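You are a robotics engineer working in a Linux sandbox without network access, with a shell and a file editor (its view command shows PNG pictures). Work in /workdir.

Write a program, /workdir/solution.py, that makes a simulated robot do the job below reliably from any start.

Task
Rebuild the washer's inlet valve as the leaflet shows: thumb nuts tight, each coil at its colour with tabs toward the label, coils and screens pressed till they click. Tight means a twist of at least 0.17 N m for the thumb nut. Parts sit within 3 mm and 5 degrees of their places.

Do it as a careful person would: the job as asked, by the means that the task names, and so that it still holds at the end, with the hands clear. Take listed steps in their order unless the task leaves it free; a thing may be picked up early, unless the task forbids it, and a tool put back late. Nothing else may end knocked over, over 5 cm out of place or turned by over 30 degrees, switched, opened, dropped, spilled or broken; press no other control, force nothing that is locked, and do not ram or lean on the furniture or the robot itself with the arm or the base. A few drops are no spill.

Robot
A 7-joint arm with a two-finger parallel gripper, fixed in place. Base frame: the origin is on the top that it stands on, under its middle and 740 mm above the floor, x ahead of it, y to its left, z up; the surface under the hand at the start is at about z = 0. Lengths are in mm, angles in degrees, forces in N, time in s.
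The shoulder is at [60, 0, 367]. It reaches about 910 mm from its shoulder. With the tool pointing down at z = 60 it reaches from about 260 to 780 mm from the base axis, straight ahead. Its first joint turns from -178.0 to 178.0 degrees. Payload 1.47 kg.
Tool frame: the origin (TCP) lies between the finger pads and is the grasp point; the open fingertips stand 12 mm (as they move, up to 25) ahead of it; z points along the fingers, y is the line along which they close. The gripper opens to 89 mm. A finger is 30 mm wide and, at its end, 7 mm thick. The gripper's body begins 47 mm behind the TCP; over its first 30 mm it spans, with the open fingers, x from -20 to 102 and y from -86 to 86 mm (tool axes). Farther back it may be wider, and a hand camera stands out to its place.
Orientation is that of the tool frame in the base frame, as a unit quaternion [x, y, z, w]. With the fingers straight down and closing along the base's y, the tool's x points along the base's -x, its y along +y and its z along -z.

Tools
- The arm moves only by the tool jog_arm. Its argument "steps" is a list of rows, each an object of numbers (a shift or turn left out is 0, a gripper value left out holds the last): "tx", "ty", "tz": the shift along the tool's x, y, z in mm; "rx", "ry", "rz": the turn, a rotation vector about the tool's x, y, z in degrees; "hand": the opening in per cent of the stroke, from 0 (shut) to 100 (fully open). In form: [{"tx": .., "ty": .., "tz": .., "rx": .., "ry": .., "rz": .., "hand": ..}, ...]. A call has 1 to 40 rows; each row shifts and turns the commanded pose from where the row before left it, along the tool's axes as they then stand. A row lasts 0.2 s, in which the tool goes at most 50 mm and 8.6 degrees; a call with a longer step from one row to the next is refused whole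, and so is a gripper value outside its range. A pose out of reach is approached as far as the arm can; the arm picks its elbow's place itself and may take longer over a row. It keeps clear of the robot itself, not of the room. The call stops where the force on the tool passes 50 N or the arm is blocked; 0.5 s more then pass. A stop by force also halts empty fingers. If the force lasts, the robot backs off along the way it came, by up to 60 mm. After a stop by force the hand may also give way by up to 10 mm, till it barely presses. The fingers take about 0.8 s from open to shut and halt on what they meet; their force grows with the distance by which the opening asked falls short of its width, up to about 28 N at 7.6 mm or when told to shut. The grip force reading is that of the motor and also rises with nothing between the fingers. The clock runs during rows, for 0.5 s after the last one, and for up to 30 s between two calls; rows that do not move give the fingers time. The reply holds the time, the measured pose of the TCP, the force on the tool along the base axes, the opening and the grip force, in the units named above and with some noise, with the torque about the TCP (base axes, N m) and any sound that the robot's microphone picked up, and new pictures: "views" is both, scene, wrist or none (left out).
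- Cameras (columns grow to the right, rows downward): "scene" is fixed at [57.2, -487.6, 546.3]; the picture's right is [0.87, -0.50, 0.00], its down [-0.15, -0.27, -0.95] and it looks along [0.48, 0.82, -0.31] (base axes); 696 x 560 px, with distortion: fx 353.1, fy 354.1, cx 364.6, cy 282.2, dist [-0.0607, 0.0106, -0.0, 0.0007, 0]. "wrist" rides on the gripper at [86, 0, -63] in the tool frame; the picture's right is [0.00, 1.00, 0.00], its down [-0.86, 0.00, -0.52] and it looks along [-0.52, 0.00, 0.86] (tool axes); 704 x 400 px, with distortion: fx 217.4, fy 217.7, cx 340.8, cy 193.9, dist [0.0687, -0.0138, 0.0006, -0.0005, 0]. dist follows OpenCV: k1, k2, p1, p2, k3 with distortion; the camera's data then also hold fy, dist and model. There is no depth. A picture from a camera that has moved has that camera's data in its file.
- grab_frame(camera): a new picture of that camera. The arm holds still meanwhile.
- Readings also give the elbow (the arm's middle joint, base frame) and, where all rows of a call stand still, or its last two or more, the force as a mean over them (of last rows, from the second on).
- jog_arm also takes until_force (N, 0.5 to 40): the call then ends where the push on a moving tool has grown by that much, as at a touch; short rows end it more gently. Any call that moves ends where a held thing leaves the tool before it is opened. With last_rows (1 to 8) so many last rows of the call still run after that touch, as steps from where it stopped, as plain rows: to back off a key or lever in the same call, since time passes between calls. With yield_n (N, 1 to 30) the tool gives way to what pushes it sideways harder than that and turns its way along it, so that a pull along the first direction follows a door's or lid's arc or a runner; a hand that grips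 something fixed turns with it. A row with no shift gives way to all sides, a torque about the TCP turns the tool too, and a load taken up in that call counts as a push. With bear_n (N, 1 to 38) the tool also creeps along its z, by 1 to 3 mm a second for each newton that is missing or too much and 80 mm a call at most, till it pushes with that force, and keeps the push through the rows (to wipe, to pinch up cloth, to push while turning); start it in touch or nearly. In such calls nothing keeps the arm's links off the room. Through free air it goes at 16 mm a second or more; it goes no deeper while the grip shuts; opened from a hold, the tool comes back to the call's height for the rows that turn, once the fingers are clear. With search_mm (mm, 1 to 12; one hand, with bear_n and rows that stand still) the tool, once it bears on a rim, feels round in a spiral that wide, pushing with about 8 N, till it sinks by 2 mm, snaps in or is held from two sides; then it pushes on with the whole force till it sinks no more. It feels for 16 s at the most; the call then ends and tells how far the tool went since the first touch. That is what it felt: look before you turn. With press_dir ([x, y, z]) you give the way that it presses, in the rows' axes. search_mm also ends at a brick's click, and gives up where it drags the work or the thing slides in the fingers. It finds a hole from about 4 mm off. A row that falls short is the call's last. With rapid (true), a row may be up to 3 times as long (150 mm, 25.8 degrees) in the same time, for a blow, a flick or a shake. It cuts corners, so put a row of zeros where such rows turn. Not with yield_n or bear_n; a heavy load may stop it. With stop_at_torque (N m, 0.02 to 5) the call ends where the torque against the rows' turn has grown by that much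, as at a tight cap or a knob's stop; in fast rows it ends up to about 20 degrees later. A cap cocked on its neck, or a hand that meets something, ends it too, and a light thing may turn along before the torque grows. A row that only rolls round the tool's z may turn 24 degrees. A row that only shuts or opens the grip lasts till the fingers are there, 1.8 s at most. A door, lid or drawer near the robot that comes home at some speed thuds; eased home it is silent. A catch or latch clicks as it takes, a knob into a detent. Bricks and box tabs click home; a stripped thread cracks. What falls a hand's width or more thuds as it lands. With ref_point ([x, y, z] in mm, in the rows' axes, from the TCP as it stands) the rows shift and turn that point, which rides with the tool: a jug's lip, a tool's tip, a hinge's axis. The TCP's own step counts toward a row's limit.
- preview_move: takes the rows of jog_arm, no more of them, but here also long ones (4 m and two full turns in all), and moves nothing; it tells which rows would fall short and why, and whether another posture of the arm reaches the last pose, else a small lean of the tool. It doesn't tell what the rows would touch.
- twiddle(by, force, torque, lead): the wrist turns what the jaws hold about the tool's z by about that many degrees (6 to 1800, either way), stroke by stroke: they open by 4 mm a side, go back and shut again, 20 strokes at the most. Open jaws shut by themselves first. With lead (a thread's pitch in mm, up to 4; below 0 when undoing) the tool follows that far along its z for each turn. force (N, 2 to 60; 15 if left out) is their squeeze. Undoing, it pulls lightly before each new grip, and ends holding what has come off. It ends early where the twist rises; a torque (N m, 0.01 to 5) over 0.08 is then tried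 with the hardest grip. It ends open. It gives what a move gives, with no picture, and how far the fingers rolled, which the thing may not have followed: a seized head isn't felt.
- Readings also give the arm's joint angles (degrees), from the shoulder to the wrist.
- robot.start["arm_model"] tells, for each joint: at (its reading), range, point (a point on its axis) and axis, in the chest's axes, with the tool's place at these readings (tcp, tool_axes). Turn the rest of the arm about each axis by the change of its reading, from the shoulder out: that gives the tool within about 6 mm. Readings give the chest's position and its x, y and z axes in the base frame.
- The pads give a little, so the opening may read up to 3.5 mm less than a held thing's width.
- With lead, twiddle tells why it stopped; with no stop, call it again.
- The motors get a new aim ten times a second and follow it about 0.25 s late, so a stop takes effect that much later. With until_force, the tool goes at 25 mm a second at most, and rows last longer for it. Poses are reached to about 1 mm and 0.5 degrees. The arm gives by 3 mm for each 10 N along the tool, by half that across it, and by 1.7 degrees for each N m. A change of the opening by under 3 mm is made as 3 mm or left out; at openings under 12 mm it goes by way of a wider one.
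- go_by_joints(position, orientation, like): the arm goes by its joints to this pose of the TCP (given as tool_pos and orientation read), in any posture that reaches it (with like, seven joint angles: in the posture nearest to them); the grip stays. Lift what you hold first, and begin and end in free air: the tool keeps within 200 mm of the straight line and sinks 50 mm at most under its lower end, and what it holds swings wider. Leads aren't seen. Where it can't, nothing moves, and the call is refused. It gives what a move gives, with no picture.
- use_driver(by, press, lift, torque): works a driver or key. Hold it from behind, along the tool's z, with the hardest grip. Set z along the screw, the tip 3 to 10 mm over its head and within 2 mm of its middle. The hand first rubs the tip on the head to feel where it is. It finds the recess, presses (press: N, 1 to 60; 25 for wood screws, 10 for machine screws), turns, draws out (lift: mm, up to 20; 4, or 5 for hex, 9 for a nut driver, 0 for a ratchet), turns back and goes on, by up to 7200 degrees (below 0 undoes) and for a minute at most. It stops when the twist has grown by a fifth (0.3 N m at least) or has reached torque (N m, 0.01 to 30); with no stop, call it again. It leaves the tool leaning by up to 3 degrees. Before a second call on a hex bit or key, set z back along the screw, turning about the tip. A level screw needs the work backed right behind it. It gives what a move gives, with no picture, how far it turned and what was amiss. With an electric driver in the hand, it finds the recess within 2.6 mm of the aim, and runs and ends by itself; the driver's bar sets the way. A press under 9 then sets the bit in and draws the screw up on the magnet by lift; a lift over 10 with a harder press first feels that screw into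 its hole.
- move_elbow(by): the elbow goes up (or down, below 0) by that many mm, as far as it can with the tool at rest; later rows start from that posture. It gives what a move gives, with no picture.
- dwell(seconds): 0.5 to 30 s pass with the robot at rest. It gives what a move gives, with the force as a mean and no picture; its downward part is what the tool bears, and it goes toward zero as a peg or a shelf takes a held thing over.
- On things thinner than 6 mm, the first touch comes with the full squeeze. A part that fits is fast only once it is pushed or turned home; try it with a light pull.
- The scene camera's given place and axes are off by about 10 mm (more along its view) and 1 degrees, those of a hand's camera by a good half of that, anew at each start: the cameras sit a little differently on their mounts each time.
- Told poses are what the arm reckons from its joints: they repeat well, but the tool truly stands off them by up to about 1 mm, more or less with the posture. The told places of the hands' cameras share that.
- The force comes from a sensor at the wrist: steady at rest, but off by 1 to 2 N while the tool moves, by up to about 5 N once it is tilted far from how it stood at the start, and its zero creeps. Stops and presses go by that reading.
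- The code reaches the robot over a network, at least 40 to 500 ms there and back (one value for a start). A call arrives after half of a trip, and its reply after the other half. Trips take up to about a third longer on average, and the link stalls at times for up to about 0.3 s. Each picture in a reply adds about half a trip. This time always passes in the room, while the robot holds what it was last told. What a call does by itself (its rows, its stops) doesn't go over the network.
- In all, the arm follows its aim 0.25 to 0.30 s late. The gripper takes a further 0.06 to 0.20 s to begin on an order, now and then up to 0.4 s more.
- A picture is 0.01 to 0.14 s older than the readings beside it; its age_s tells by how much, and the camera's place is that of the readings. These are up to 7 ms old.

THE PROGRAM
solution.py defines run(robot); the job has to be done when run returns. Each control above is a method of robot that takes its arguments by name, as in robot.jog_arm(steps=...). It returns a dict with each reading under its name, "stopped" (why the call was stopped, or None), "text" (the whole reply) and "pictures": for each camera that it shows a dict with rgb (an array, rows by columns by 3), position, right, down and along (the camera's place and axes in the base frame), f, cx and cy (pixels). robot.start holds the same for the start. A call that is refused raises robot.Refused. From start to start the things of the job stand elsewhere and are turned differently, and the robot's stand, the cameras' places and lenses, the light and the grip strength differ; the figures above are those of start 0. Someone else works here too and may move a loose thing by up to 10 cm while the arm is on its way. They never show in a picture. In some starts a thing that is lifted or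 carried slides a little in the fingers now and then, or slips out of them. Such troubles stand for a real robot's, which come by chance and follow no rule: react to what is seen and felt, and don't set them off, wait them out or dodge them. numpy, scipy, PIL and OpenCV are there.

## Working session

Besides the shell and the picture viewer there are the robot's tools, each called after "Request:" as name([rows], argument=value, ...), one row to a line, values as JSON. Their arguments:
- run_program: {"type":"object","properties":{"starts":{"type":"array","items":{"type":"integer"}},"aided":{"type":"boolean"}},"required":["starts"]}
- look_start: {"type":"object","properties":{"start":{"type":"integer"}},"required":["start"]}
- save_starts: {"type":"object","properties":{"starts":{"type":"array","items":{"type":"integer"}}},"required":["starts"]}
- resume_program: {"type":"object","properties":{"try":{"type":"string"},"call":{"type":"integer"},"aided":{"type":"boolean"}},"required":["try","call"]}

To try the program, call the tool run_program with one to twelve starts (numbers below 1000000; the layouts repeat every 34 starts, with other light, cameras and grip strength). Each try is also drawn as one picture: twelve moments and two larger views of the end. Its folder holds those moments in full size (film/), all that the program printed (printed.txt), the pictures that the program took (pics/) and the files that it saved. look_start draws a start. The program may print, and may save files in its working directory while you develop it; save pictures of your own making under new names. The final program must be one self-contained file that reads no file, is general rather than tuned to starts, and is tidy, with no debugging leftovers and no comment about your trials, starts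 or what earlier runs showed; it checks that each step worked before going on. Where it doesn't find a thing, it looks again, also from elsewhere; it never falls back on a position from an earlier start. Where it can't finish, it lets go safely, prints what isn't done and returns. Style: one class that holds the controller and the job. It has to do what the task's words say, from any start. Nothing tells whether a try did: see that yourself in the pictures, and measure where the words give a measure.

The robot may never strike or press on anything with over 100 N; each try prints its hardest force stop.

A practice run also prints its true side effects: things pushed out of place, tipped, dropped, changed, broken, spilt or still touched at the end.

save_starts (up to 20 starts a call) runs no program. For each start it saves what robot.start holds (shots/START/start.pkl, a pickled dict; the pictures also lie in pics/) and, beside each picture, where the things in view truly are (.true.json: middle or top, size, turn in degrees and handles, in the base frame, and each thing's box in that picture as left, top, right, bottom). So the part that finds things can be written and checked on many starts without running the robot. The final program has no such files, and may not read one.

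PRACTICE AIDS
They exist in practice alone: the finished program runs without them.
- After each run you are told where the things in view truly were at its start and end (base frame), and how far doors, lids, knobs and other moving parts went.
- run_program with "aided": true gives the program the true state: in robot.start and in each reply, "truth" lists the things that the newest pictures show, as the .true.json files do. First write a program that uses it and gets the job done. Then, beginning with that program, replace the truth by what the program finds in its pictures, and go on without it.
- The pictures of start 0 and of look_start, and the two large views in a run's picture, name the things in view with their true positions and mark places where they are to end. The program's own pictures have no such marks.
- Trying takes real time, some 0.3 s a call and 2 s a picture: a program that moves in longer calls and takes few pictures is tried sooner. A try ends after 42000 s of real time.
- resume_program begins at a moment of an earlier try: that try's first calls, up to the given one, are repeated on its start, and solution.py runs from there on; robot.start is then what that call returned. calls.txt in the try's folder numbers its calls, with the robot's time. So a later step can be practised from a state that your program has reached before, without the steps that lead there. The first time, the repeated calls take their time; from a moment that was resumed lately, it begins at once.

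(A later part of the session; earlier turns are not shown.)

Request:
run_program(starts=[256,257,258,259,260,261,262,263,264,265,266,267])

```text
start 256: the program ran to its end; ended at 1181 s after 561 calls; force stops 0; side effects: none; picture: runs/042_start256/film.png
truly, at the start (base frame, mm): inlet valve body middle [436.0, 254.0, 30.0], turned 77.0 degrees; diaphragm middle [158.0, 121.0, 11.0], turned 14.0 degrees; guide tube middle [144.0, 175.0, 25.0], turned 14.0 degrees; diaphragm middle [211.0, 135.0, 11.0], turned 14.0 degrees; guide tube middle [198.0, 188.0, 25.0], turned 14.0 degrees; diaphragm middle [264.0, 148.0, 11.0], turned 14.0 degrees; guide tube middle [251.0, 202.0, 25.0], turned 14.0 degrees; retainer plate middle [654.0, 360.0, 17.0], turned 14.0 degrees; thumb nut middle [634.0, 298.0, 13.0], turned 14.0 degrees; thumb nut middle [702.0, 316.0, 13.0], turned 14.0 degrees; red coil middle [744.0, 270.0, 23.0], turned 14.0 degrees; yellow coil middle [618.0, 238.0, 23.0], turned 14.0 degrees; blue coil middle [681.0, 254.0, 23.0], turned 14.0 degrees; inlet screen middle [155.0, 234.0, 16.0], turned 14.0 degrees; inlet screen middle [213.0, 249.0, 16.0], turned 14.0 degrees; small red t-shirt middle [501.0, 512.0, 30.0], its own corners (two of the hem, then the upper outer ends) [[482.0, 540.0, 8.0], [482.0, 513.0, 1.0], [432.0, 434.0, 1.0], [591.0, 562.0, 1.0]], the middle of its top edge [528.0, 473.0, 1.0], 22% lying open
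truly, at the end (base frame, mm): inlet valve body middle [435.0, 254.0, 30.0], turned 77.0 degrees; guide tube middle [450.0, 292.0, 64.0], turned 62.0 degrees; guide tube middle [441.0, 253.0, 64.0], turned 32.0 degrees; guide tube middle [432.0, 214.0, 64.0], turned 2.0 degrees; retainer plate middle [441.0, 253.0, 51.0], turned 77.0 degrees; thumb nut middle [423.0, 174.0, 57.0], turned 11.0 degrees; thumb nut middle [458.0, 330.0, 57.0], turned 12.0 degrees; red coil middle [432.0, 214.0, 74.0], turned 77.0 degrees; yellow coil middle [441.0, 253.0, 74.0], turned 77.0 degrees; blue coil middle [450.0, 292.0, 74.0], turned 77.0 degrees; inlet screen middle [397.0, 295.0, 53.0], turned 2.0 degrees; inlet screen middle [382.0, 233.0, 53.0], turned 2.0 degrees; small red t-shirt middle [501.0, 512.0, 30.0], its own corners (two of the hem, then the upper outer ends) [[482.0, 540.0, 8.0], [482.0, 513.0, 1.0], [432.0, 434.0, 1.0], [591.0, 562.0, 1.0]], the middle of its top edge [528.0, 473.0, 1.0], 22% lying open; coil tray middle [668.0, 307.0, 6.0], turned 14.0 degrees; diaphragm tray middle [198.0, 188.0, 4.0], turned 14.0 degrees; inlet valve leaflet middle [87.0, 448.0, 132.0], turned 13.0 degrees
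Trouble: the diaphragm doesn't come free.
Trouble: the red coil isn't where it was.

start 257: the program ran to its end; ended at 1279 s after 524 calls; force stops 0; side effects: none; picture: runs/042_start257/film.png
truly, at the start (base frame, mm): inlet valve body middle [512.0, -87.0, 25.0], turned -160.0 degrees; diaphragm middle [268.0, 72.0, 6.0], turned -40.0 degrees; guide tube middle [303.0, 114.0, 19.0], turned -40.0 degrees; diaphragm middle [310.0, 36.0, 6.0], turned -40.0 degrees; guide tube middle [345.0, 79.0, 19.0], turned -40.0 degrees; diaphragm middle [352.0, 1.0, 6.0], turned -40.0 degrees; guide tube middle [388.0, 43.0, 19.0], turned -40.0 degrees; retainer plate middle [758.0, -180.0, 11.0], turned -35.0 degrees; thumb nut middle [698.0, -205.0, 8.0], turned -35.0 degrees; thumb nut middle [755.0, -246.0, 8.0], turned -35.0 degrees; red coil middle [748.0, -308.0, 17.0], turned -35.0 degrees; yellow coil middle [642.0, -233.0, 17.0], turned -35.0 degrees; blue coil middle [695.0, -270.0, 17.0], turned -35.0 degrees; inlet screen middle [358.0, 140.0, 11.0], turned -40.0 degrees; inlet screen middle [404.0, 101.0, 11.0], turned -40.0 degrees
truly, at the end (base frame, mm): inlet valve body middle [512.0, -87.0, 25.0], turned -160.0 degrees; guide tube middle [474.0, -96.0, 58.0], turned -81.0 degrees; guide tube middle [511.0, -83.0, 58.0], turned -50.0 degrees; guide tube middle [549.0, -69.0, 58.0], turned -49.0 degrees; retainer plate middle [511.0, -83.0, 45.0], turned 19.0 degrees; thumb nut middle [435.0, -110.0, 52.0], turned -32.0 degrees; thumb nut middle [586.0, -56.0, 52.0], turned -36.0 degrees; red coil middle [549.0, -69.0, 68.0], turned -160.0 degrees; yellow coil middle [511.0, -83.0, 68.0], turned -160.0 degrees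; blue coil middle [474.0, -96.0, 68.0], turned -162.0 degrees; inlet screen middle [498.0, -142.0, 48.0], turned -51.0 degrees; inlet screen middle [558.0, -121.0, 48.0], turned -53.0 degrees; diaphragm tray middle [346.0, 78.0, -1.0], turned -40.0 degrees; coil tray middle [727.0, -225.0, 1.0], turned -35.0 degrees; small red t-shirt middle [785.0, 21.0, 25.0], its own corners (two of the hem, then the upper outer ends) [[797.0, 53.0, 3.0], [775.0, 37.0, -5.0], [682.0, 32.0, -5.0], [879.0, -22.0, -4.0]], the middle of its top edge [770.0, -23.0, -4.0], 22% lying open; inlet valve leaflet middle [499.0, 274.0, 127.0], turned -36.0 degrees

start 258: the program ran to its end; ended at 1114 s after 536 calls; force stops 0; side effects: none; picture: runs/042_start258/film.png
truly, at the start (base frame, mm): inlet valve body middle [330.0, -390.0, 29.0], turned 105.0 degrees; diaphragm middle [352.0, -686.0, 10.0], turned 92.0 degrees; guide tube middle [297.0, -689.0, 23.0], turned 92.0 degrees; diaphragm middle [350.0, -632.0, 10.0], turned 92.0 degrees; guide tube middle [295.0, -634.0, 23.0], turned 92.0 degrees; diaphragm middle [347.0, -577.0, 10.0], turned 92.0 degrees; guide tube middle [292.0, -579.0, 23.0], turned 92.0 degrees; retainer plate middle [219.0, -152.0, 15.0], turned 92.0 degrees; thumb nut middle [275.0, -184.0, 12.0], turned 92.0 degrees; thumb nut middle [272.0, -114.0, 12.0], turned 92.0 degrees; red coil middle [326.0, -82.0, 21.0], turned 92.0 degrees; yellow coil middle [332.0, -212.0, 21.0], turned 92.0 degrees; blue coil middle [329.0, -147.0, 21.0], turned 92.0 degrees; inlet screen middle [241.0, -666.0, 15.0], turned 92.0 degrees; inlet screen middle [238.0, -606.0, 15.0], turned 92.0 degrees; inlet valve leaflet middle [43.0,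 -703.0, 131.0], turned 87.0 degrees
truly, at the end (base frame, mm): inlet valve body middle [330.0, -390.0, 29.0], turned 105.0 degrees; guide tube middle [325.0, -351.0, 62.0], turned 107.0 degrees; guide tube middle [335.0, -390.0, 62.0], turned 107.0 degrees; guide tube middle [345.0, -429.0, 62.0], turned 107.0 degrees; retainer plate middle [335.0, -390.0, 49.0], turned 105.0 degrees; thumb nut middle [355.0, -466.0, 56.0], turned 55.0 degrees; thumb nut middle [315.0, -312.0, 56.0], turned 61.0 degrees; red coil middle [345.0, -429.0, 73.0], turned 104.0 degrees; yellow coil middle [335.0, -390.0, 73.0], turned 104.0 degrees; blue coil middle [325.0, -351.0, 73.0], turned 106.0 degrees; inlet screen middle [276.0, -371.0, 52.0], turned 101.0 degrees; inlet screen middle [292.0, -433.0, 52.0], turned 107.0 degrees; coil tray middle [274.0, -149.0, 5.0], turned 92.0 degrees; small red t-shirt middle [40.0, -271.0, 29.0], its own corners (two of the hem, then the upper outer ends) [[8.0, -284.0, 7.0], [34.0, -289.0, 0.0], [102.0, -354.0, -1.0], [8.0, -172.0, 0.0]], the middle of its top edge [83.0, -252.0, 0.0], 22% lying open; diaphragm tray middle [295.0, -634.0, 3.0], turned 92.0 degrees
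Trouble: the blue coil isn't in the fingers.

start 259: the program ran to its end; ended at 1448 s after 573 calls; force stops 0; side effects: none; picture: runs/042_start259/film.png
truly, at the start (base frame, mm): inlet valve body middle [481.0, -132.0, 30.0], turned -145.0 degrees; diaphragm middle [246.0, 53.0, 11.0], turned -38.0 degrees; guide tube middle [279.0, 97.0, 24.0], turned -38.0 degrees; diaphragm middle [289.0, 19.0, 11.0], turned -38.0 degrees; guide tube middle [323.0, 63.0, 24.0], turned -38.0 degrees; diaphragm middle [333.0, -14.0, 11.0], turned -38.0 degrees; guide tube middle [366.0, 29.0, 24.0], turned -38.0 degrees; retainer plate middle [740.0, -190.0, 16.0], turned -38.0 degrees; thumb nut middle [679.0, -212.0, 13.0], turned -38.0 degrees; thumb nut middle [734.0, -255.0, 13.0], turned -38.0 degrees; red coil middle [724.0, -317.0, 22.0], turned -38.0 degrees; yellow coil middle [621.0, -238.0, 22.0], turned -38.0 degrees; blue coil middle [673.0, -277.0, 22.0], turned -38.0 degrees; inlet screen middle [333.0, 125.0, 16.0], turned -38.0 degrees; inlet screen middle [380.0, 88.0, 16.0], turned -38.0 degrees; inlet valve leaflet middle [476.0, 232.0, 132.0], turned -39.0 degrees
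truly, at the end (base frame, mm): inlet valve body middle [481.0, -132.0, 30.0], turned -145.0 degrees; guide tube middle [446.0, -151.0, 63.0], turned -62.0 degrees; guide tube middle [479.0, -128.0, 63.0], turned -93.0 degrees; guide tube middle [511.0, -105.0, 63.0], turned -62.0 degrees; retainer plate middle [479.0, -128.0, 50.0], turned 36.0 degrees; thumb nut middle [413.0, -174.0, 57.0], turned -17.0 degrees; thumb nut middle [543.0, -82.0, 57.0], turned -24.0 degrees; red coil middle [511.0, -105.0, 73.0], turned -144.0 degrees; yellow coil middle [479.0, -128.0, 73.0], turned -145.0 degrees; blue coil middle [446.0, -151.0, 73.0], turned -145.0 degrees; inlet screen middle [482.0, -189.0, 53.0], turned -35.0 degrees; inlet screen middle [534.0, -152.0, 53.0], turned 25.0 degrees; diaphragm tray middle [323.0, 63.0, 4.0], turned -38.0 degrees; coil tray middle [706.0, -234.0, 6.0], turned -38.0 degrees; inlet valve leaflet middle [476.0, 232.0, 132.0], turned -39.0 degrees; small red t-shirt middle [765.0, 24.0, 30.0], its own corners (two of the hem, then the upper outer ends) [[775.0, 56.0, 8.0], [754.0, 40.0, 1.0], [661.0, 30.0, 0.0], [860.0, -16.0, 1.0]], the middle of its top edge [751.0, -21.0, 1.0], 22% lying open
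Trouble: the blue coil isn't in the fingers.

start 260: the program ran to its end; ended at 1169 s after 534 calls; force stops 0; side effects: none; picture: runs/042_start260/film.png
truly, at the start (base frame, mm): inlet valve body middle [546.0, -53.0, 25.0], turned 132.0 degrees; diaphragm middle [739.0, -253.0, 6.0], turned 136.0 degrees; guide tube middle [701.0, -293.0, 19.0], turned 136.0 degrees; diaphragm middle [699.0, -215.0, 6.0], turned 136.0 degrees; guide tube middle [661.0, -255.0, 19.0], turned 136.0 degrees; diaphragm middle [660.0, -177.0, 6.0], turned 136.0 degrees; guide tube middle [622.0, -217.0, 19.0], turned 136.0 degrees; retainer plate middle [272.0, 44.0, 11.0], turned 132.0 degrees; thumb nut middle [336.0, 55.0, 8.0], turned 132.0 degrees; thumb nut middle [289.0, 107.0, 8.0], turned 132.0 degrees; red coil middle [310.0, 166.0, 17.0], turned 132.0 degrees; yellow coil middle [397.0, 70.0, 17.0], turned 132.0 degrees; blue coil middle [354.0, 118.0, 17.0], turned 132.0 degrees; inlet screen middle [645.0, -315.0, 11.0], turned 136.0 degrees; inlet screen middle [601.0, -274.0, 11.0], turned 136.0 degrees; small red t-shirt middle [226.0, -167.0, 25.0], its own corners (two of the hem, then the upper outer ends) [[213.0, -198.0, 3.0], [235.0, -184.0, -4.0], [329.0, -185.0, -5.0], [136.0, -118.0, -4.0]], the middle of its top edge [245.0, -124.0, -4.0], 22% lying open
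truly, at the end (base frame, mm): inlet valve body middle [546.0, -53.0, 25.0], turned 132.0 degrees; guide tube middle [524.0, -20.0, 58.0], turned 149.0 degrees; guide tube middle [551.0, -49.0, 58.0], turned 148.0 degrees; guide tube middle [577.0, -80.0, 58.0], turned 148.0 degrees; retainer plate middle [551.0, -50.0, 45.0], turned 132.0 degrees; thumb nut middle [497.0, 10.0, 52.0], turned 62.0 degrees; thumb nut middle [603.0, -110.0, 52.0], turned 60.0 degrees; red coil middle [577.0, -80.0, 68.0], turned 131.0 degrees; yellow coil middle [551.0, -49.0, 68.0], turned 133.0 degrees; blue coil middle [524.0, -20.0, 68.0], turned 132.0 degrees; inlet screen middle [490.0, -60.0, 48.0], turned 146.0 degrees; inlet screen middle [532.0, -108.0, 48.0], turned 148.0 degrees; coil tray middle [313.0, 81.0, 1.0], turned 132.0 degrees; diaphragm tray middle [662.0, -255.0, -1.0], turned 136.0 degrees; small red t-shirt middle [226.0, -167.0, 25.0], its own corners (two of the hem, then the upper outer ends) [[213.0, -198.0, 3.0], [235.0, -184.0, -4.0], [329.0, -185.0, -5.0], [136.0, -118.0, -4.0]], the middle of its top edge [245.0, -124.0, -4.0], 22% lying open
Trouble: the thumb nut isn't where it was.

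start 261: the program ran to its end; ended at 1207 s after 517 calls; force stops 0; side effects: none; picture: runs/042_start261/film.png
truly, at the start (base frame, mm): inlet valve body middle [379.0, -406.0, 25.0], turned 23.0 degrees; diaphragm middle [371.0, -686.0, 6.0], turned 93.0 degrees; guide tube middle [316.0, -689.0, 19.0], turned 93.0 degrees; diaphragm middle [368.0, -631.0, 6.0], turned 93.0 degrees; guide tube middle [313.0, -634.0, 19.0], turned 93.0 degrees; diaphragm middle [365.0, -576.0, 6.0], turned 93.0 degrees; guide tube middle [310.0, -579.0, 19.0], turned 93.0 degrees; retainer plate middle [225.0, -140.0, 11.0], turned 87.0 degrees; thumb nut middle [278.0, -178.0, 8.0], turned 87.0 degrees; thumb nut middle [282.0, -108.0, 8.0], turned 87.0 degrees; red coil middle [339.0, -81.0, 17.0], turned 87.0 degrees; yellow coil middle [331.0, -211.0, 17.0], turned 87.0 degrees; blue coil middle [335.0, -146.0, 17.0], turned 87.0 degrees; inlet screen middle [260.0, -667.0, 11.0], turned 93.0 degrees; inlet screen middle [257.0, -607.0, 11.0], turned 93.0 degrees; coil tray middle [280.0, -143.0, 1.0], turned 87.0 degrees
truly, at the end (base frame, mm): inlet valve body middle [379.0, -406.0, 25.0], turned 23.0 degrees; guide tube middle [418.0, -395.0, 58.0], turned 115.0 degrees; guide tube middle [381.0, -411.0, 58.0], turned 86.0 degrees; guide tube middle [344.0, -426.0, 58.0], turned 119.0 degrees; retainer plate middle [382.0, -409.0, 45.0], turned -158.0 degrees; thumb nut middle [307.0, -441.0, 52.0], turned 86.0 degrees; thumb nut middle [455.0, -379.0, 52.0], turned 93.0 degrees; red coil middle [344.0, -426.0, 68.0], turned 21.0 degrees; yellow coil middle [381.0, -411.0, 68.0], turned 22.0 degrees; blue coil middle [418.0,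 -395.0, 68.0], turned 22.0 degrees; inlet screen middle [390.0, -350.0, 48.0], turned 114.0 degrees; inlet screen middle [331.0, -375.0, 48.0], turned 118.0 degrees; diaphragm tray middle [313.0, -634.0, -1.0], turned 93.0 degrees; coil tray middle [280.0, -143.0, 1.0], turned 87.0 degrees; small red t-shirt middle [54.0, -274.0, 25.0], its own corners (two of the hem, then the upper outer ends) [[23.0, -287.0, 3.0], [49.0, -293.0, -5.0], [117.0, -357.0, -5.0], [21.0, -176.0, -4.0]], the middle of its top edge [97.0, -255.0, -4.0], 22% lying open

start 262: the program ran to its end; ended at 1155 s after 531 calls; force stops 0; side effects: none; picture: runs/042_start262/film.png
truly, at the start (base frame, mm): inlet valve body middle [472.0, 218.0, 21.0], turned 95.0 degrees; diaphragm middle [191.0, 211.0, 2.0], turned -3.0 degrees; guide tube middle [194.0, 266.0, 15.0], turned -3.0 degrees; diaphragm middle [246.0, 208.0, 2.0], turned -3.0 degrees; guide tube middle [249.0, 263.0, 15.0], turned -3.0 degrees; diaphragm middle [301.0, 205.0, 2.0], turned -3.0 degrees; guide tube middle [304.0, 260.0, 15.0], turned -3.0 degrees; retainer plate middle [730.0, 288.0, 7.0], turned 1.0 degrees; thumb nut middle [697.0, 232.0, 4.0], turned 1.0 degrees; thumb nut middle [767.0, 234.0, 4.0], turned 1.0 degrees; red coil middle [798.0, 179.0, 13.0], turned 1.0 degrees; yellow coil middle [668.0, 176.0, 13.0], turned 1.0 degrees; blue coil middle [733.0, 178.0, 13.0], turned 1.0 degrees; inlet screen middle [222.0, 320.0, 7.0], turned -3.0 degrees; inlet screen middle [282.0, 316.0, 7.0], turned -3.0 degrees
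truly, at the end (base frame, mm): inlet valve body middle [472.0, 218.0, 21.0], turned 95.0 degrees; guide tube middle [473.0, 258.0, 54.0], turned -58.0 degrees; guide tube middle [477.0, 219.0, 54.0], turned -57.0 degrees; guide tube middle [481.0, 179.0, 54.0], turned -27.0 degrees; retainer plate middle [476.0, 218.0, 41.0], turned 95.0 degrees; thumb nut middle [470.0, 298.0, 48.0], turned 21.0 degrees; thumb nut middle [484.0, 139.0, 48.0], turned 13.0 degrees; red coil middle [481.0, 179.0, 65.0], turned 95.0 degrees; yellow coil middle [477.0, 219.0, 65.0], turned 96.0 degrees; blue coil middle [473.0, 258.0, 65.0], turned 95.0 degrees; inlet screen middle [422.0, 246.0, 44.0], turned -31.0 degrees; inlet screen middle [428.0, 182.0, 44.0], turned -30.0 degrees; diaphragm tray middle [249.0, 263.0, -5.0], turned -3.0 degrees; small red t-shirt middle [635.0, 482.0, 21.0], its own corners (two of the hem, then the upper outer ends) [[625.0, 515.0, -1.0], [617.0, 490.0, -8.0], [546.0, 429.0, -9.0], [736.0, 504.0, -8.0]], the middle of its top edge [649.0, 438.0, -8.0], 22% lying open; coil tray middle [732.0, 233.0, -3.0], turned 1.0 degrees; inlet valve leaflet middle [219.0, 545.0, 123.0], turned -5.0 degrees

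start 263: the program ran to its end; ended at 1239 s after 560 calls; force stops 0; side effects: none; picture: runs/042_start263/film.png
truly, at the start (base frame, mm): inlet valve body middle [517.0, 92.0, 22.0], turned -8.0 degrees; diaphragm middle [231.0, 131.0, 3.0], turned -11.0 degrees; guide tube middle [242.0, 185.0, 17.0], turned -11.0 degrees; diaphragm middle [285.0, 121.0, 3.0], turned -11.0 degrees; guide tube middle [296.0, 175.0, 17.0], turned -11.0 degrees; diaphragm middle [339.0, 110.0, 3.0], turned -11.0 degrees; guide tube middle [349.0, 164.0, 17.0], turned -11.0 degrees; retainer plate middle [784.0, 141.0, 9.0], turned -11.0 degrees; thumb nut middle [739.0, 93.0, 5.0], turned -11.0 degrees; thumb nut middle [808.0, 80.0, 5.0], turned -11.0 degrees; red coil middle [826.0, 20.0, 15.0], turned -11.0 degrees; yellow coil middle [699.0, 45.0, 15.0], turned -11.0 degrees; blue coil middle [763.0, 33.0, 15.0], turned -11.0 degrees; inlet screen middle [277.0, 234.0, 8.0], turned -11.0 degrees; inlet screen middle [336.0, 223.0, 8.0], turned -11.0 degrees; inlet valve leaflet middle [382.0, 401.0, 124.0], turned -15.0 degrees
truly, at the end (base frame, mm): inlet valve body middle [517.0, 91.0, 22.0], turned -9.0 degrees; guide tube middle [556.0, 81.0, 56.0], turned -51.0 degrees; guide tube middle [516.0, 87.0, 56.0], turned -51.0 degrees; guide tube middle [477.0, 93.0, 56.0], turned -19.0 degrees; retainer plate middle [516.0, 87.0, 43.0], turned -8.0 degrees; thumb nut middle [595.0, 75.0, 49.0], turned -36.0 degrees; thumb nut middle [437.0, 98.0, 49.0], turned -13.0 degrees; red coil middle [477.0, 93.0, 66.0], turned -8.0 degrees; yellow coil middle [516.0, 87.0, 66.0], turned -9.0 degrees; blue coil middle [556.0, 81.0, 66.0], turned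 -8.0 degrees; inlet screen middle [555.0, 133.0, 45.0], turned -23.0 degrees; inlet screen middle [492.0, 143.0, 45.0], turned -22.0 degrees; coil tray middle [773.0, 87.0, -2.0], turned -11.0 degrees; small red t-shirt middle [709.0, 335.0, 22.0], its own corners (two of the hem, then the upper outer ends) [[704.0, 369.0, 0.0], [692.0, 345.0, -7.0], [613.0, 295.0, -7.0], [812.0, 342.0, -7.0]], the middle of its top edge [717.0, 289.0, -7.0], 22% lying open; diaphragm tray middle [296.0, 175.0, -4.0], turned -11.0 degrees; inlet valve leaflet middle [382.0, 401.0, 124.0], turned -15.0 degrees

start 264: the program ran to its end; ended at 1327 s after 567 calls; force stops 0; side effects: none; picture: runs/042_start264/film.png
truly, at the start (base frame, mm): inlet valve body middle [548.0, -55.0, 28.0], turned -133.0 degrees; diaphragm middle [764.0, -247.0, 9.0], turned 136.0 degrees; guide tube middle [726.0, -286.0, 22.0], turned 136.0 degrees; diaphragm middle [725.0, -209.0, 9.0], turned 136.0 degrees; guide tube middle [686.0, -248.0, 22.0], turned 136.0 degrees; diaphragm middle [685.0, -170.0, 9.0], turned 136.0 degrees; guide tube middle [647.0, -210.0, 22.0], turned 136.0 degrees; retainer plate middle [294.0, 56.0, 14.0], turned 127.0 degrees; thumb nut middle [359.0, 61.0, 11.0], turned 127.0 degrees; thumb nut middle [317.0, 117.0, 11.0], turned 127.0 degrees; red coil middle [343.0, 174.0, 20.0], turned 127.0 degrees; yellow coil middle [421.0, 70.0, 20.0], turned 127.0 degrees; blue coil middle [382.0, 122.0, 20.0], turned 127.0 degrees; inlet screen middle [670.0, -309.0, 14.0], turned 136.0 degrees; inlet screen middle [627.0, -267.0, 14.0], turned 136.0 degrees; inlet valve leaflet middle [558.0, -478.0, 130.0], turned 136.0 degrees
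truly, at the end (base frame, mm): inlet valve body middle [548.0, -55.0, 28.0], turned -133.0 degrees; guide tube middle [517.0, -80.0, 61.0], turned 156.0 degrees; guide tube middle [545.0, -51.0, 61.0], turned 124.0 degrees; guide tube middle [572.0, -22.0, 61.0], turned 152.0 degrees; retainer plate middle [545.0, -51.0, 48.0], turned -133.0 degrees; thumb nut middle [599.0, 7.0, 55.0], turned 120.0 degrees; thumb nut middle [490.0, -110.0, 55.0], turned 99.0 degrees; red coil middle [572.0, -22.0, 71.0], turned -134.0 degrees; yellow coil middle [545.0, -51.0, 71.0], turned -133.0 degrees; blue coil middle [517.0, -80.0, 71.0], turned -133.0 degrees; inlet screen middle [560.0, -110.0, 51.0], turned 154.0 degrees; inlet screen middle [604.0, -63.0, 51.0], turned 152.0 degrees; diaphragm tray middle [687.0, -248.0, 2.0], turned 136.0 degrees; coil tray middle [338.0, 89.0, 4.0], turned 127.0 degrees; small red t-shirt middle [252.0, -160.0, 28.0], its own corners (two of the hem, then the upper outer ends) [[238.0, -191.0, 6.0], [260.0, -177.0, -1.0], [354.0, -178.0, -2.0], [161.0, -110.0, -1.0]], the middle of its top edge [270.0, -117.0, -1.0], 22% lying open; inlet valve leaflet middle [558.0, -478.0, 130.0], turned 136.0 degrees
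Trouble: the thumb nut isn't where it was.
Trouble: the yellow coil isn't in the fingers.

start 265: the program ran to its end; ended at 1204 s after 536 calls; force stops 0; side effects: none; picture: runs/042_start265/film.png
truly, at the start (base frame, mm): inlet valve body middle [354.0, 329.0, 25.0], turned -84.0 degrees; diaphragm middle [111.0, 265.0, 6.0], turned 15.0 degrees; guide tube middle [97.0, 318.0, 20.0], turned 15.0 degrees; diaphragm middle [165.0, 279.0, 6.0], turned 15.0 degrees; guide tube middle [151.0, 332.0, 20.0], turned 15.0 degrees; diaphragm middle [218.0, 293.0, 6.0], turned 15.0 degrees; guide tube middle [204.0, 346.0, 20.0], turned 15.0 degrees; retainer plate middle [605.0, 509.0, 12.0], turned 15.0 degrees; thumb nut middle [586.0, 447.0, 8.0], turned 15.0 degrees; thumb nut middle [653.0, 465.0, 8.0], turned 15.0 degrees; red coil middle [696.0, 419.0, 18.0], turned 15.0 degrees; yellow coil middle [571.0, 386.0, 18.0], turned 15.0 degrees; blue coil middle [634.0, 403.0, 18.0], turned 15.0 degrees; inlet screen middle [107.0, 378.0, 11.0], turned 15.0 degrees; inlet screen middle [166.0, 393.0, 11.0], turned 15.0 degrees; inlet valve leaflet middle [50.0, 587.0, 127.0], turned 18.0 degrees
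truly, at the end (base frame, mm): inlet valve body middle [354.0, 328.0, 25.0], turned -84.0 degrees; guide tube middle [349.0, 328.0, 59.0], turned -8.0 degrees; guide tube middle [345.0, 368.0, 59.0], turned -8.0 degrees; guide tube middle [353.0, 289.0, 59.0], turned 23.0 degrees; retainer plate middle [349.0, 328.0, 46.0], turned 96.0 degrees; thumb nut middle [340.0, 407.0, 52.0], turned 26.0 degrees; thumb nut middle [357.0, 248.0, 52.0], turned -1.0 degrees; red coil middle [345.0, 368.0, 69.0], turned -83.0 degrees; yellow coil middle [349.0, 328.0, 69.0], turned -84.0 degrees; blue coil middle [353.0, 289.0, 69.0], turned -82.0 degrees; inlet screen middle [404.0, 302.0, 48.0], turned -40.0 degrees; inlet screen middle [397.0, 365.0, 48.0], turned -9.0 degrees; diaphragm tray middle [151.0, 332.0, -1.0], turned 15.0 degrees; coil tray middle [620.0, 456.0, 1.0], turned 15.0 degrees; small red t-shirt middle [451.0, 659.0, 25.0], its own corners (two of the hem, then the upper outer ends) [[432.0, 687.0, 3.0], [432.0, 660.0, -4.0], [382.0, 580.0, -4.0], [540.0, 711.0, -4.0]], the middle of its top edge [478.0, 621.0, -4.0], 22% lying open

start 266: the program ran to its end; ended at 1321 s after 572 calls; force stops 0; side effects: none; picture: runs/042_start266/film.png
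truly, at the start (base frame, mm): inlet valve body middle [223.0, -385.0, 30.0], turned -76.0 degrees; diaphragm middle [161.0, -97.0, 11.0], turned -81.0 degrees; guide tube middle [216.0, -88.0, 25.0], turned -81.0 degrees; diaphragm middle [170.0, -151.0, 11.0], turned -81.0 degrees; guide tube middle [224.0, -143.0, 25.0], turned -81.0 degrees; diaphragm middle [178.0, -205.0, 11.0], turned -81.0 degrees; guide tube middle [232.0, -197.0, 25.0], turned -81.0 degrees; retainer plate middle [361.0, -628.0, 17.0], turned -87.0 degrees; thumb nut middle [305.0, -596.0, 13.0], turned -87.0 degrees; thumb nut middle [309.0, -666.0, 13.0], turned -87.0 degrees; red coil middle [255.0, -699.0, 23.0], turned -87.0 degrees; yellow coil middle [248.0, -569.0, 23.0], turned -87.0 degrees; blue coil middle [252.0, -634.0, 23.0], turned -87.0 degrees; inlet screen middle [274.0, -105.0, 16.0], turned -81.0 degrees; inlet screen middle [283.0, -164.0, 16.0], turned -81.0 degrees; inlet valve leaflet middle [446.0, -29.0, 132.0], turned -81.0 degrees
truly, at the end (base frame, mm): inlet valve body middle [223.0, -385.0, 30.0], turned -76.0 degrees; guide tube middle [228.0, -426.0, 64.0], turned -127.0 degrees; guide tube middle [218.0, -387.0, 64.0], turned -97.0 degrees; guide tube middle [209.0, -348.0, 64.0], turned -98.0 degrees; retainer plate middle [218.0, -387.0, 51.0], turned -76.0 degrees; thumb nut middle [237.0, -464.0, 57.0], turned -123.0 degrees; thumb nut middle [199.0, -309.0, 57.0], turned -91.0 degrees; red coil middle [209.0, -348.0, 74.0], turned -77.0 degrees; yellow coil middle [218.0, -387.0, 74.0], turned -76.0 degrees; blue coil middle [228.0, -426.0, 74.0], turned -76.0 degrees; inlet screen middle [276.0, -405.0, 53.0], turned -101.0 degrees; inlet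 screen middle [261.0, -343.0, 53.0], turned -96.0 degrees; coil tray middle [307.0, -631.0, 6.0], turned -87.0 degrees; small red t-shirt middle [517.0, -476.0, 30.0], its own corners (two of the hem, then the upper outer ends) [[547.0, -460.0, 8.0], [520.0, -457.0, 1.0], [446.0, -400.0, 1.0], [559.0, -571.0, 1.0]], the middle of its top edge [476.0, -499.0, 1.0], 22% lying open; diaphragm tray middle [224.0, -143.0, 4.0], turned -81.0 degrees

start 267: the program ran to its end; ended at 1137 s after 530 calls; force stops 0; side effects: none; picture: runs/042_start267/film.png
truly, at the start (base frame, mm): inlet valve body middle [558.0, 27.0, 30.0], turned -19.0 degrees; diaphragm middle [815.0, -120.0, 11.0], turned 150.0 degrees; guide tube middle [788.0, -168.0, 24.0], turned 150.0 degrees; diaphragm middle [768.0, -93.0, 11.0], turned 150.0 degrees; guide tube middle [740.0, -140.0, 24.0], turned 150.0 degrees; diaphragm middle [720.0, -65.0, 11.0], turned 150.0 degrees; guide tube middle [693.0, -113.0, 24.0], turned 150.0 degrees; retainer plate middle [280.0, 60.0, 16.0], turned 147.0 degrees; thumb nut middle [339.0, 87.0, 13.0], turned 147.0 degrees; thumb nut middle [281.0, 125.0, 13.0], turned 147.0 degrees; red coil middle [286.0, 188.0, 22.0], turned 147.0 degrees; yellow coil middle [394.0, 117.0, 22.0], turned 147.0 degrees; blue coil middle [340.0, 152.0, 22.0], turned 147.0 degrees; inlet screen middle [738.0, -203.0, 16.0], turned 150.0 degrees; inlet screen middle [687.0, -173.0, 16.0], turned 150.0 degrees; small red t-shirt middle [297.0, -159.0, 30.0], its own corners (two of the hem, then the upper outer ends) [[291.0, -192.0, 8.0], [310.0, -174.0, 1.0], [401.0, -152.0, 0.0], [197.0, -132.0, 1.0]], the middle of its top edge [304.0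, -113.0, 1.0], 22% lying open
truly, at the end (base frame, mm): inlet valve body middle [557.0, 27.0, 30.0], turned -19.0 degrees; guide tube middle [594.0, 9.0, 63.0], turned 161.0 degrees; guide tube middle [557.0, 22.0, 63.0], turned 160.0 degrees; guide tube middle [519.0, 35.0, 63.0], turned 160.0 degrees; retainer plate middle [557.0, 21.0, 50.0], turned 161.0 degrees; thumb nut middle [480.0, 48.0, 57.0], turned 100.0 degrees; thumb nut middle [631.0, -4.0, 57.0], turned 110.0 degrees; red coil middle [519.0, 35.0, 73.0], turned -20.0 degrees; yellow coil middle [557.0, 22.0, 73.0], turned -20.0 degrees; blue coil middle [594.0, 9.0, 73.0], turned -18.0 degrees; inlet screen middle [603.0, 61.0, 53.0], turned 161.0 degrees; inlet screen middle [542.0, 82.0, 53.0], turned 162.0 degrees; diaphragm tray middle [740.0, -140.0, 4.0], turned 150.0 degrees; coil tray middle [310.0, 106.0, 6.0], turned 147.0 degrees; small red t-shirt middle [297.0, -159.0, 30.0], its own corners (two of the hem, then the upper outer ends) [[291.0, -192.0, 8.0], [310.0, -174.0, 1.0], [401.0, -152.0, 0.0], [197.0, -132.0, 1.0]], the middle of its top edge [304.0, -113.0, 1.0], 22% lying open
```

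View /workdir/runs/042_start256/film.png

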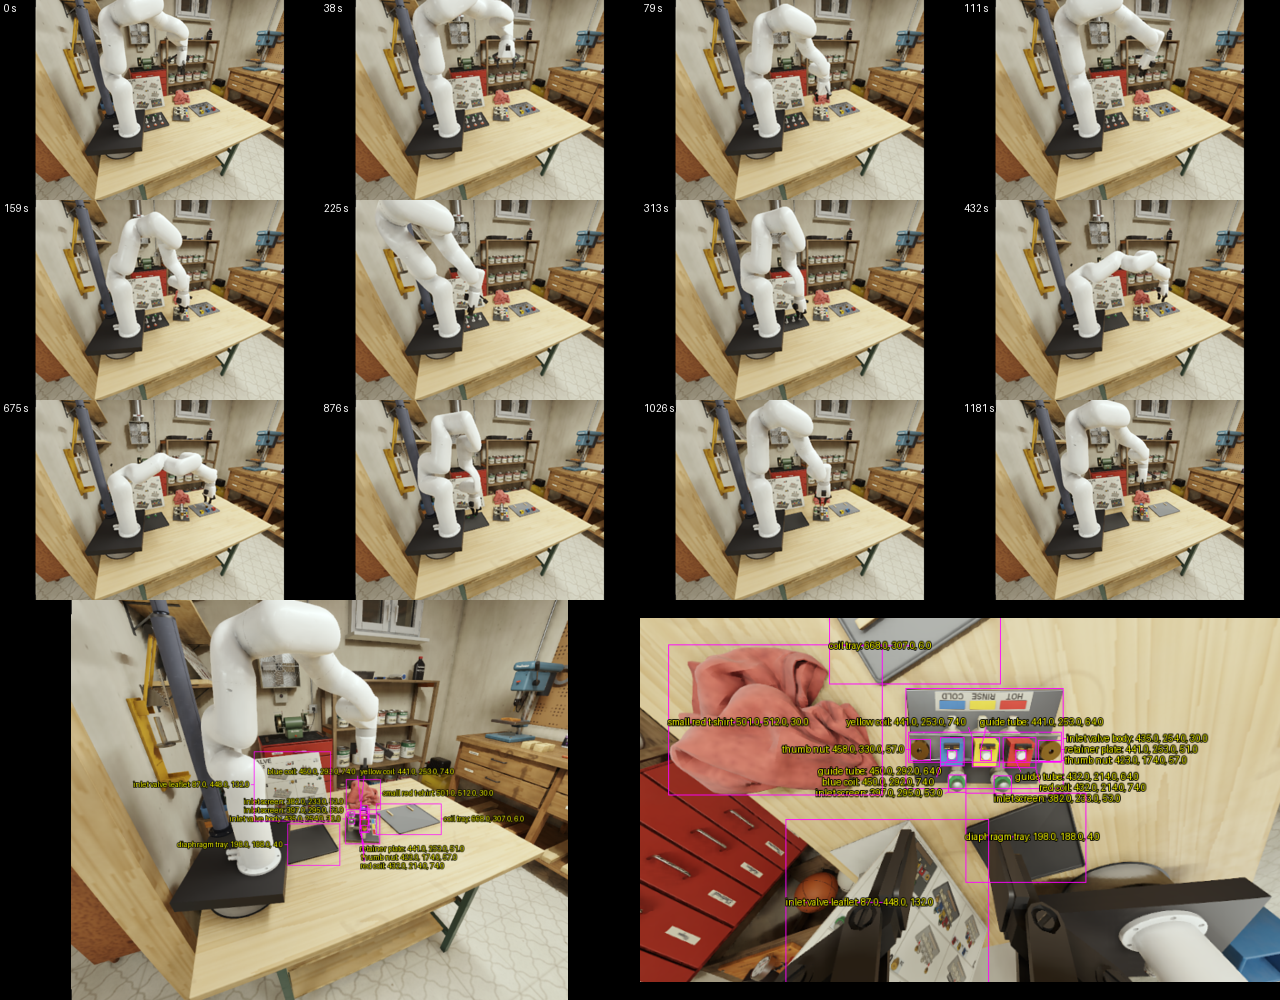

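View /workdir/runs/042_start264/film.png

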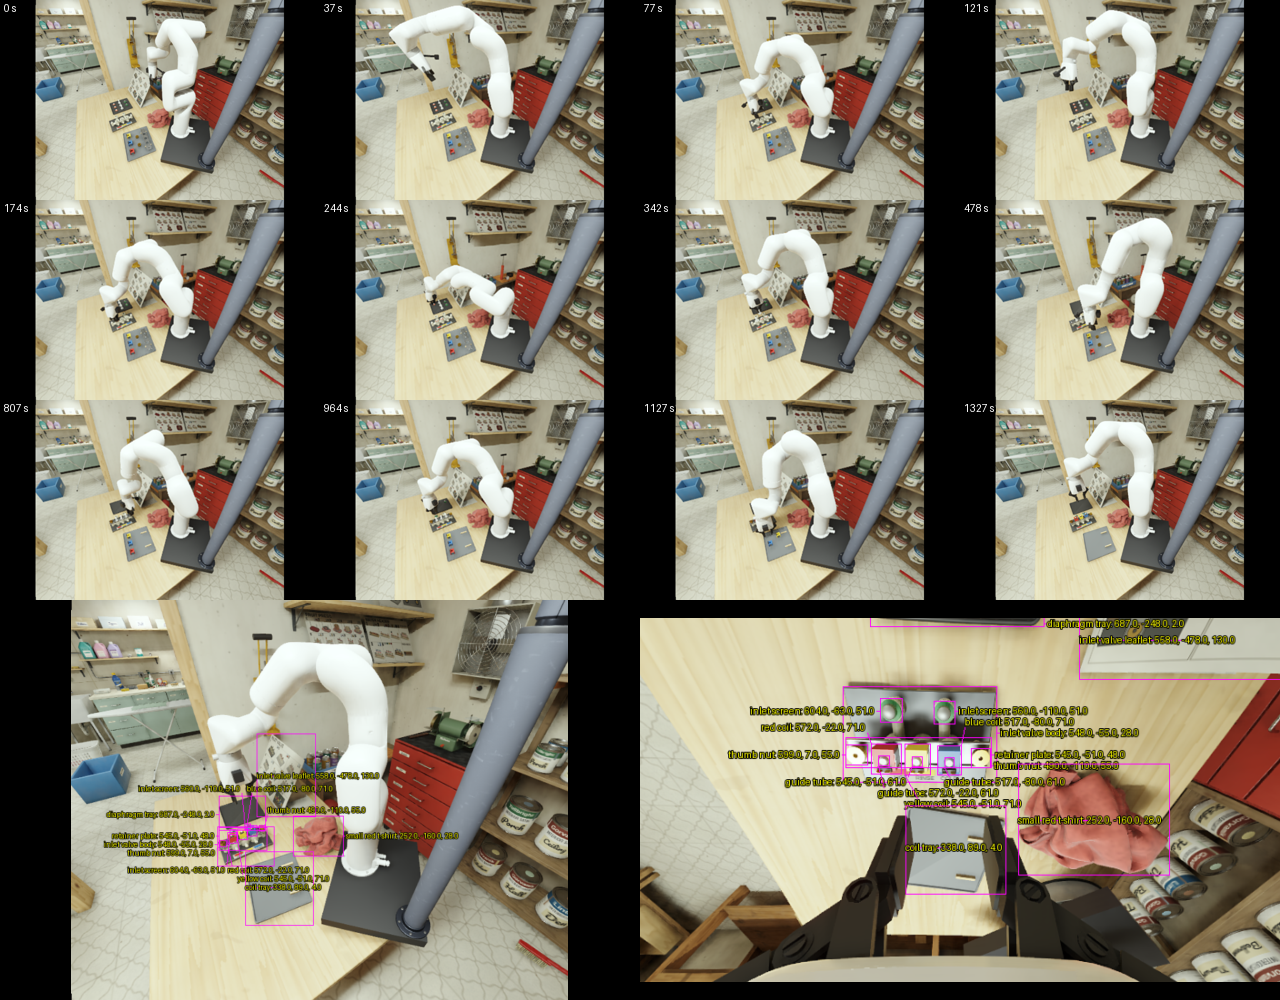

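```bash
cd /workdir; cmp solution.py dev/final_v4.py && cmp solution.py runs/042_start256/solution.py && echo "final in place"; grep -c "Not done" runs/042_*/printed.txt | tr '\n' ' '; echo; grep -n "^class \|^def run\|^import\|^from" solution.py; sed -n 1,14p solution.py; grep -niE "start [0-9]|trial|earlier|debug|pickle" solution.py
```

```text
final in place
runs/042_start256/printed.txt:0 runs/042_start257/printed.txt:0 runs/042_start258/printed.txt:0 runs/042_start259/printed.txt:0 runs/042_start260/printed.txt:0 runs/042_start261/printed.txt:0 runs/042_start262/printed.txt:0 runs/042_start263/printed.txt:0 runs/042_start264/printed.txt:0 runs/042_start265/printed.txt:0 runs/042_start266/printed.txt:0 runs/042_start267/printed.txt:0 
5:import re
6:from collections import namedtuple
7:from contextlib import suppress
8:from itertools import chain, cycle, islice, permutations, product
9:from types import SimpleNamespace
11:import cv2
12:import numpy as np
13:from scipy.optimize import least_squares
14:from scipy.spatial import cKDTree
15:from scipy.spatial.transform import Rotation
642:class ValveBuilder:
1446:def run(robot):
"""Rebuilds a washer's inlet valve with a 7-joint arm and its wrist camera.

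Lengths are in mm, angles in degrees and forces in N, in the base frame unless said otherwise.
"""
import re
from collections import namedtuple
from contextlib import suppress
from itertools import chain, cycle, islice, permutations, product
from types import SimpleNamespace

import cv2
import numpy as np
from scipy.optimize import least_squares
from scipy.spatial import cKDTree
```

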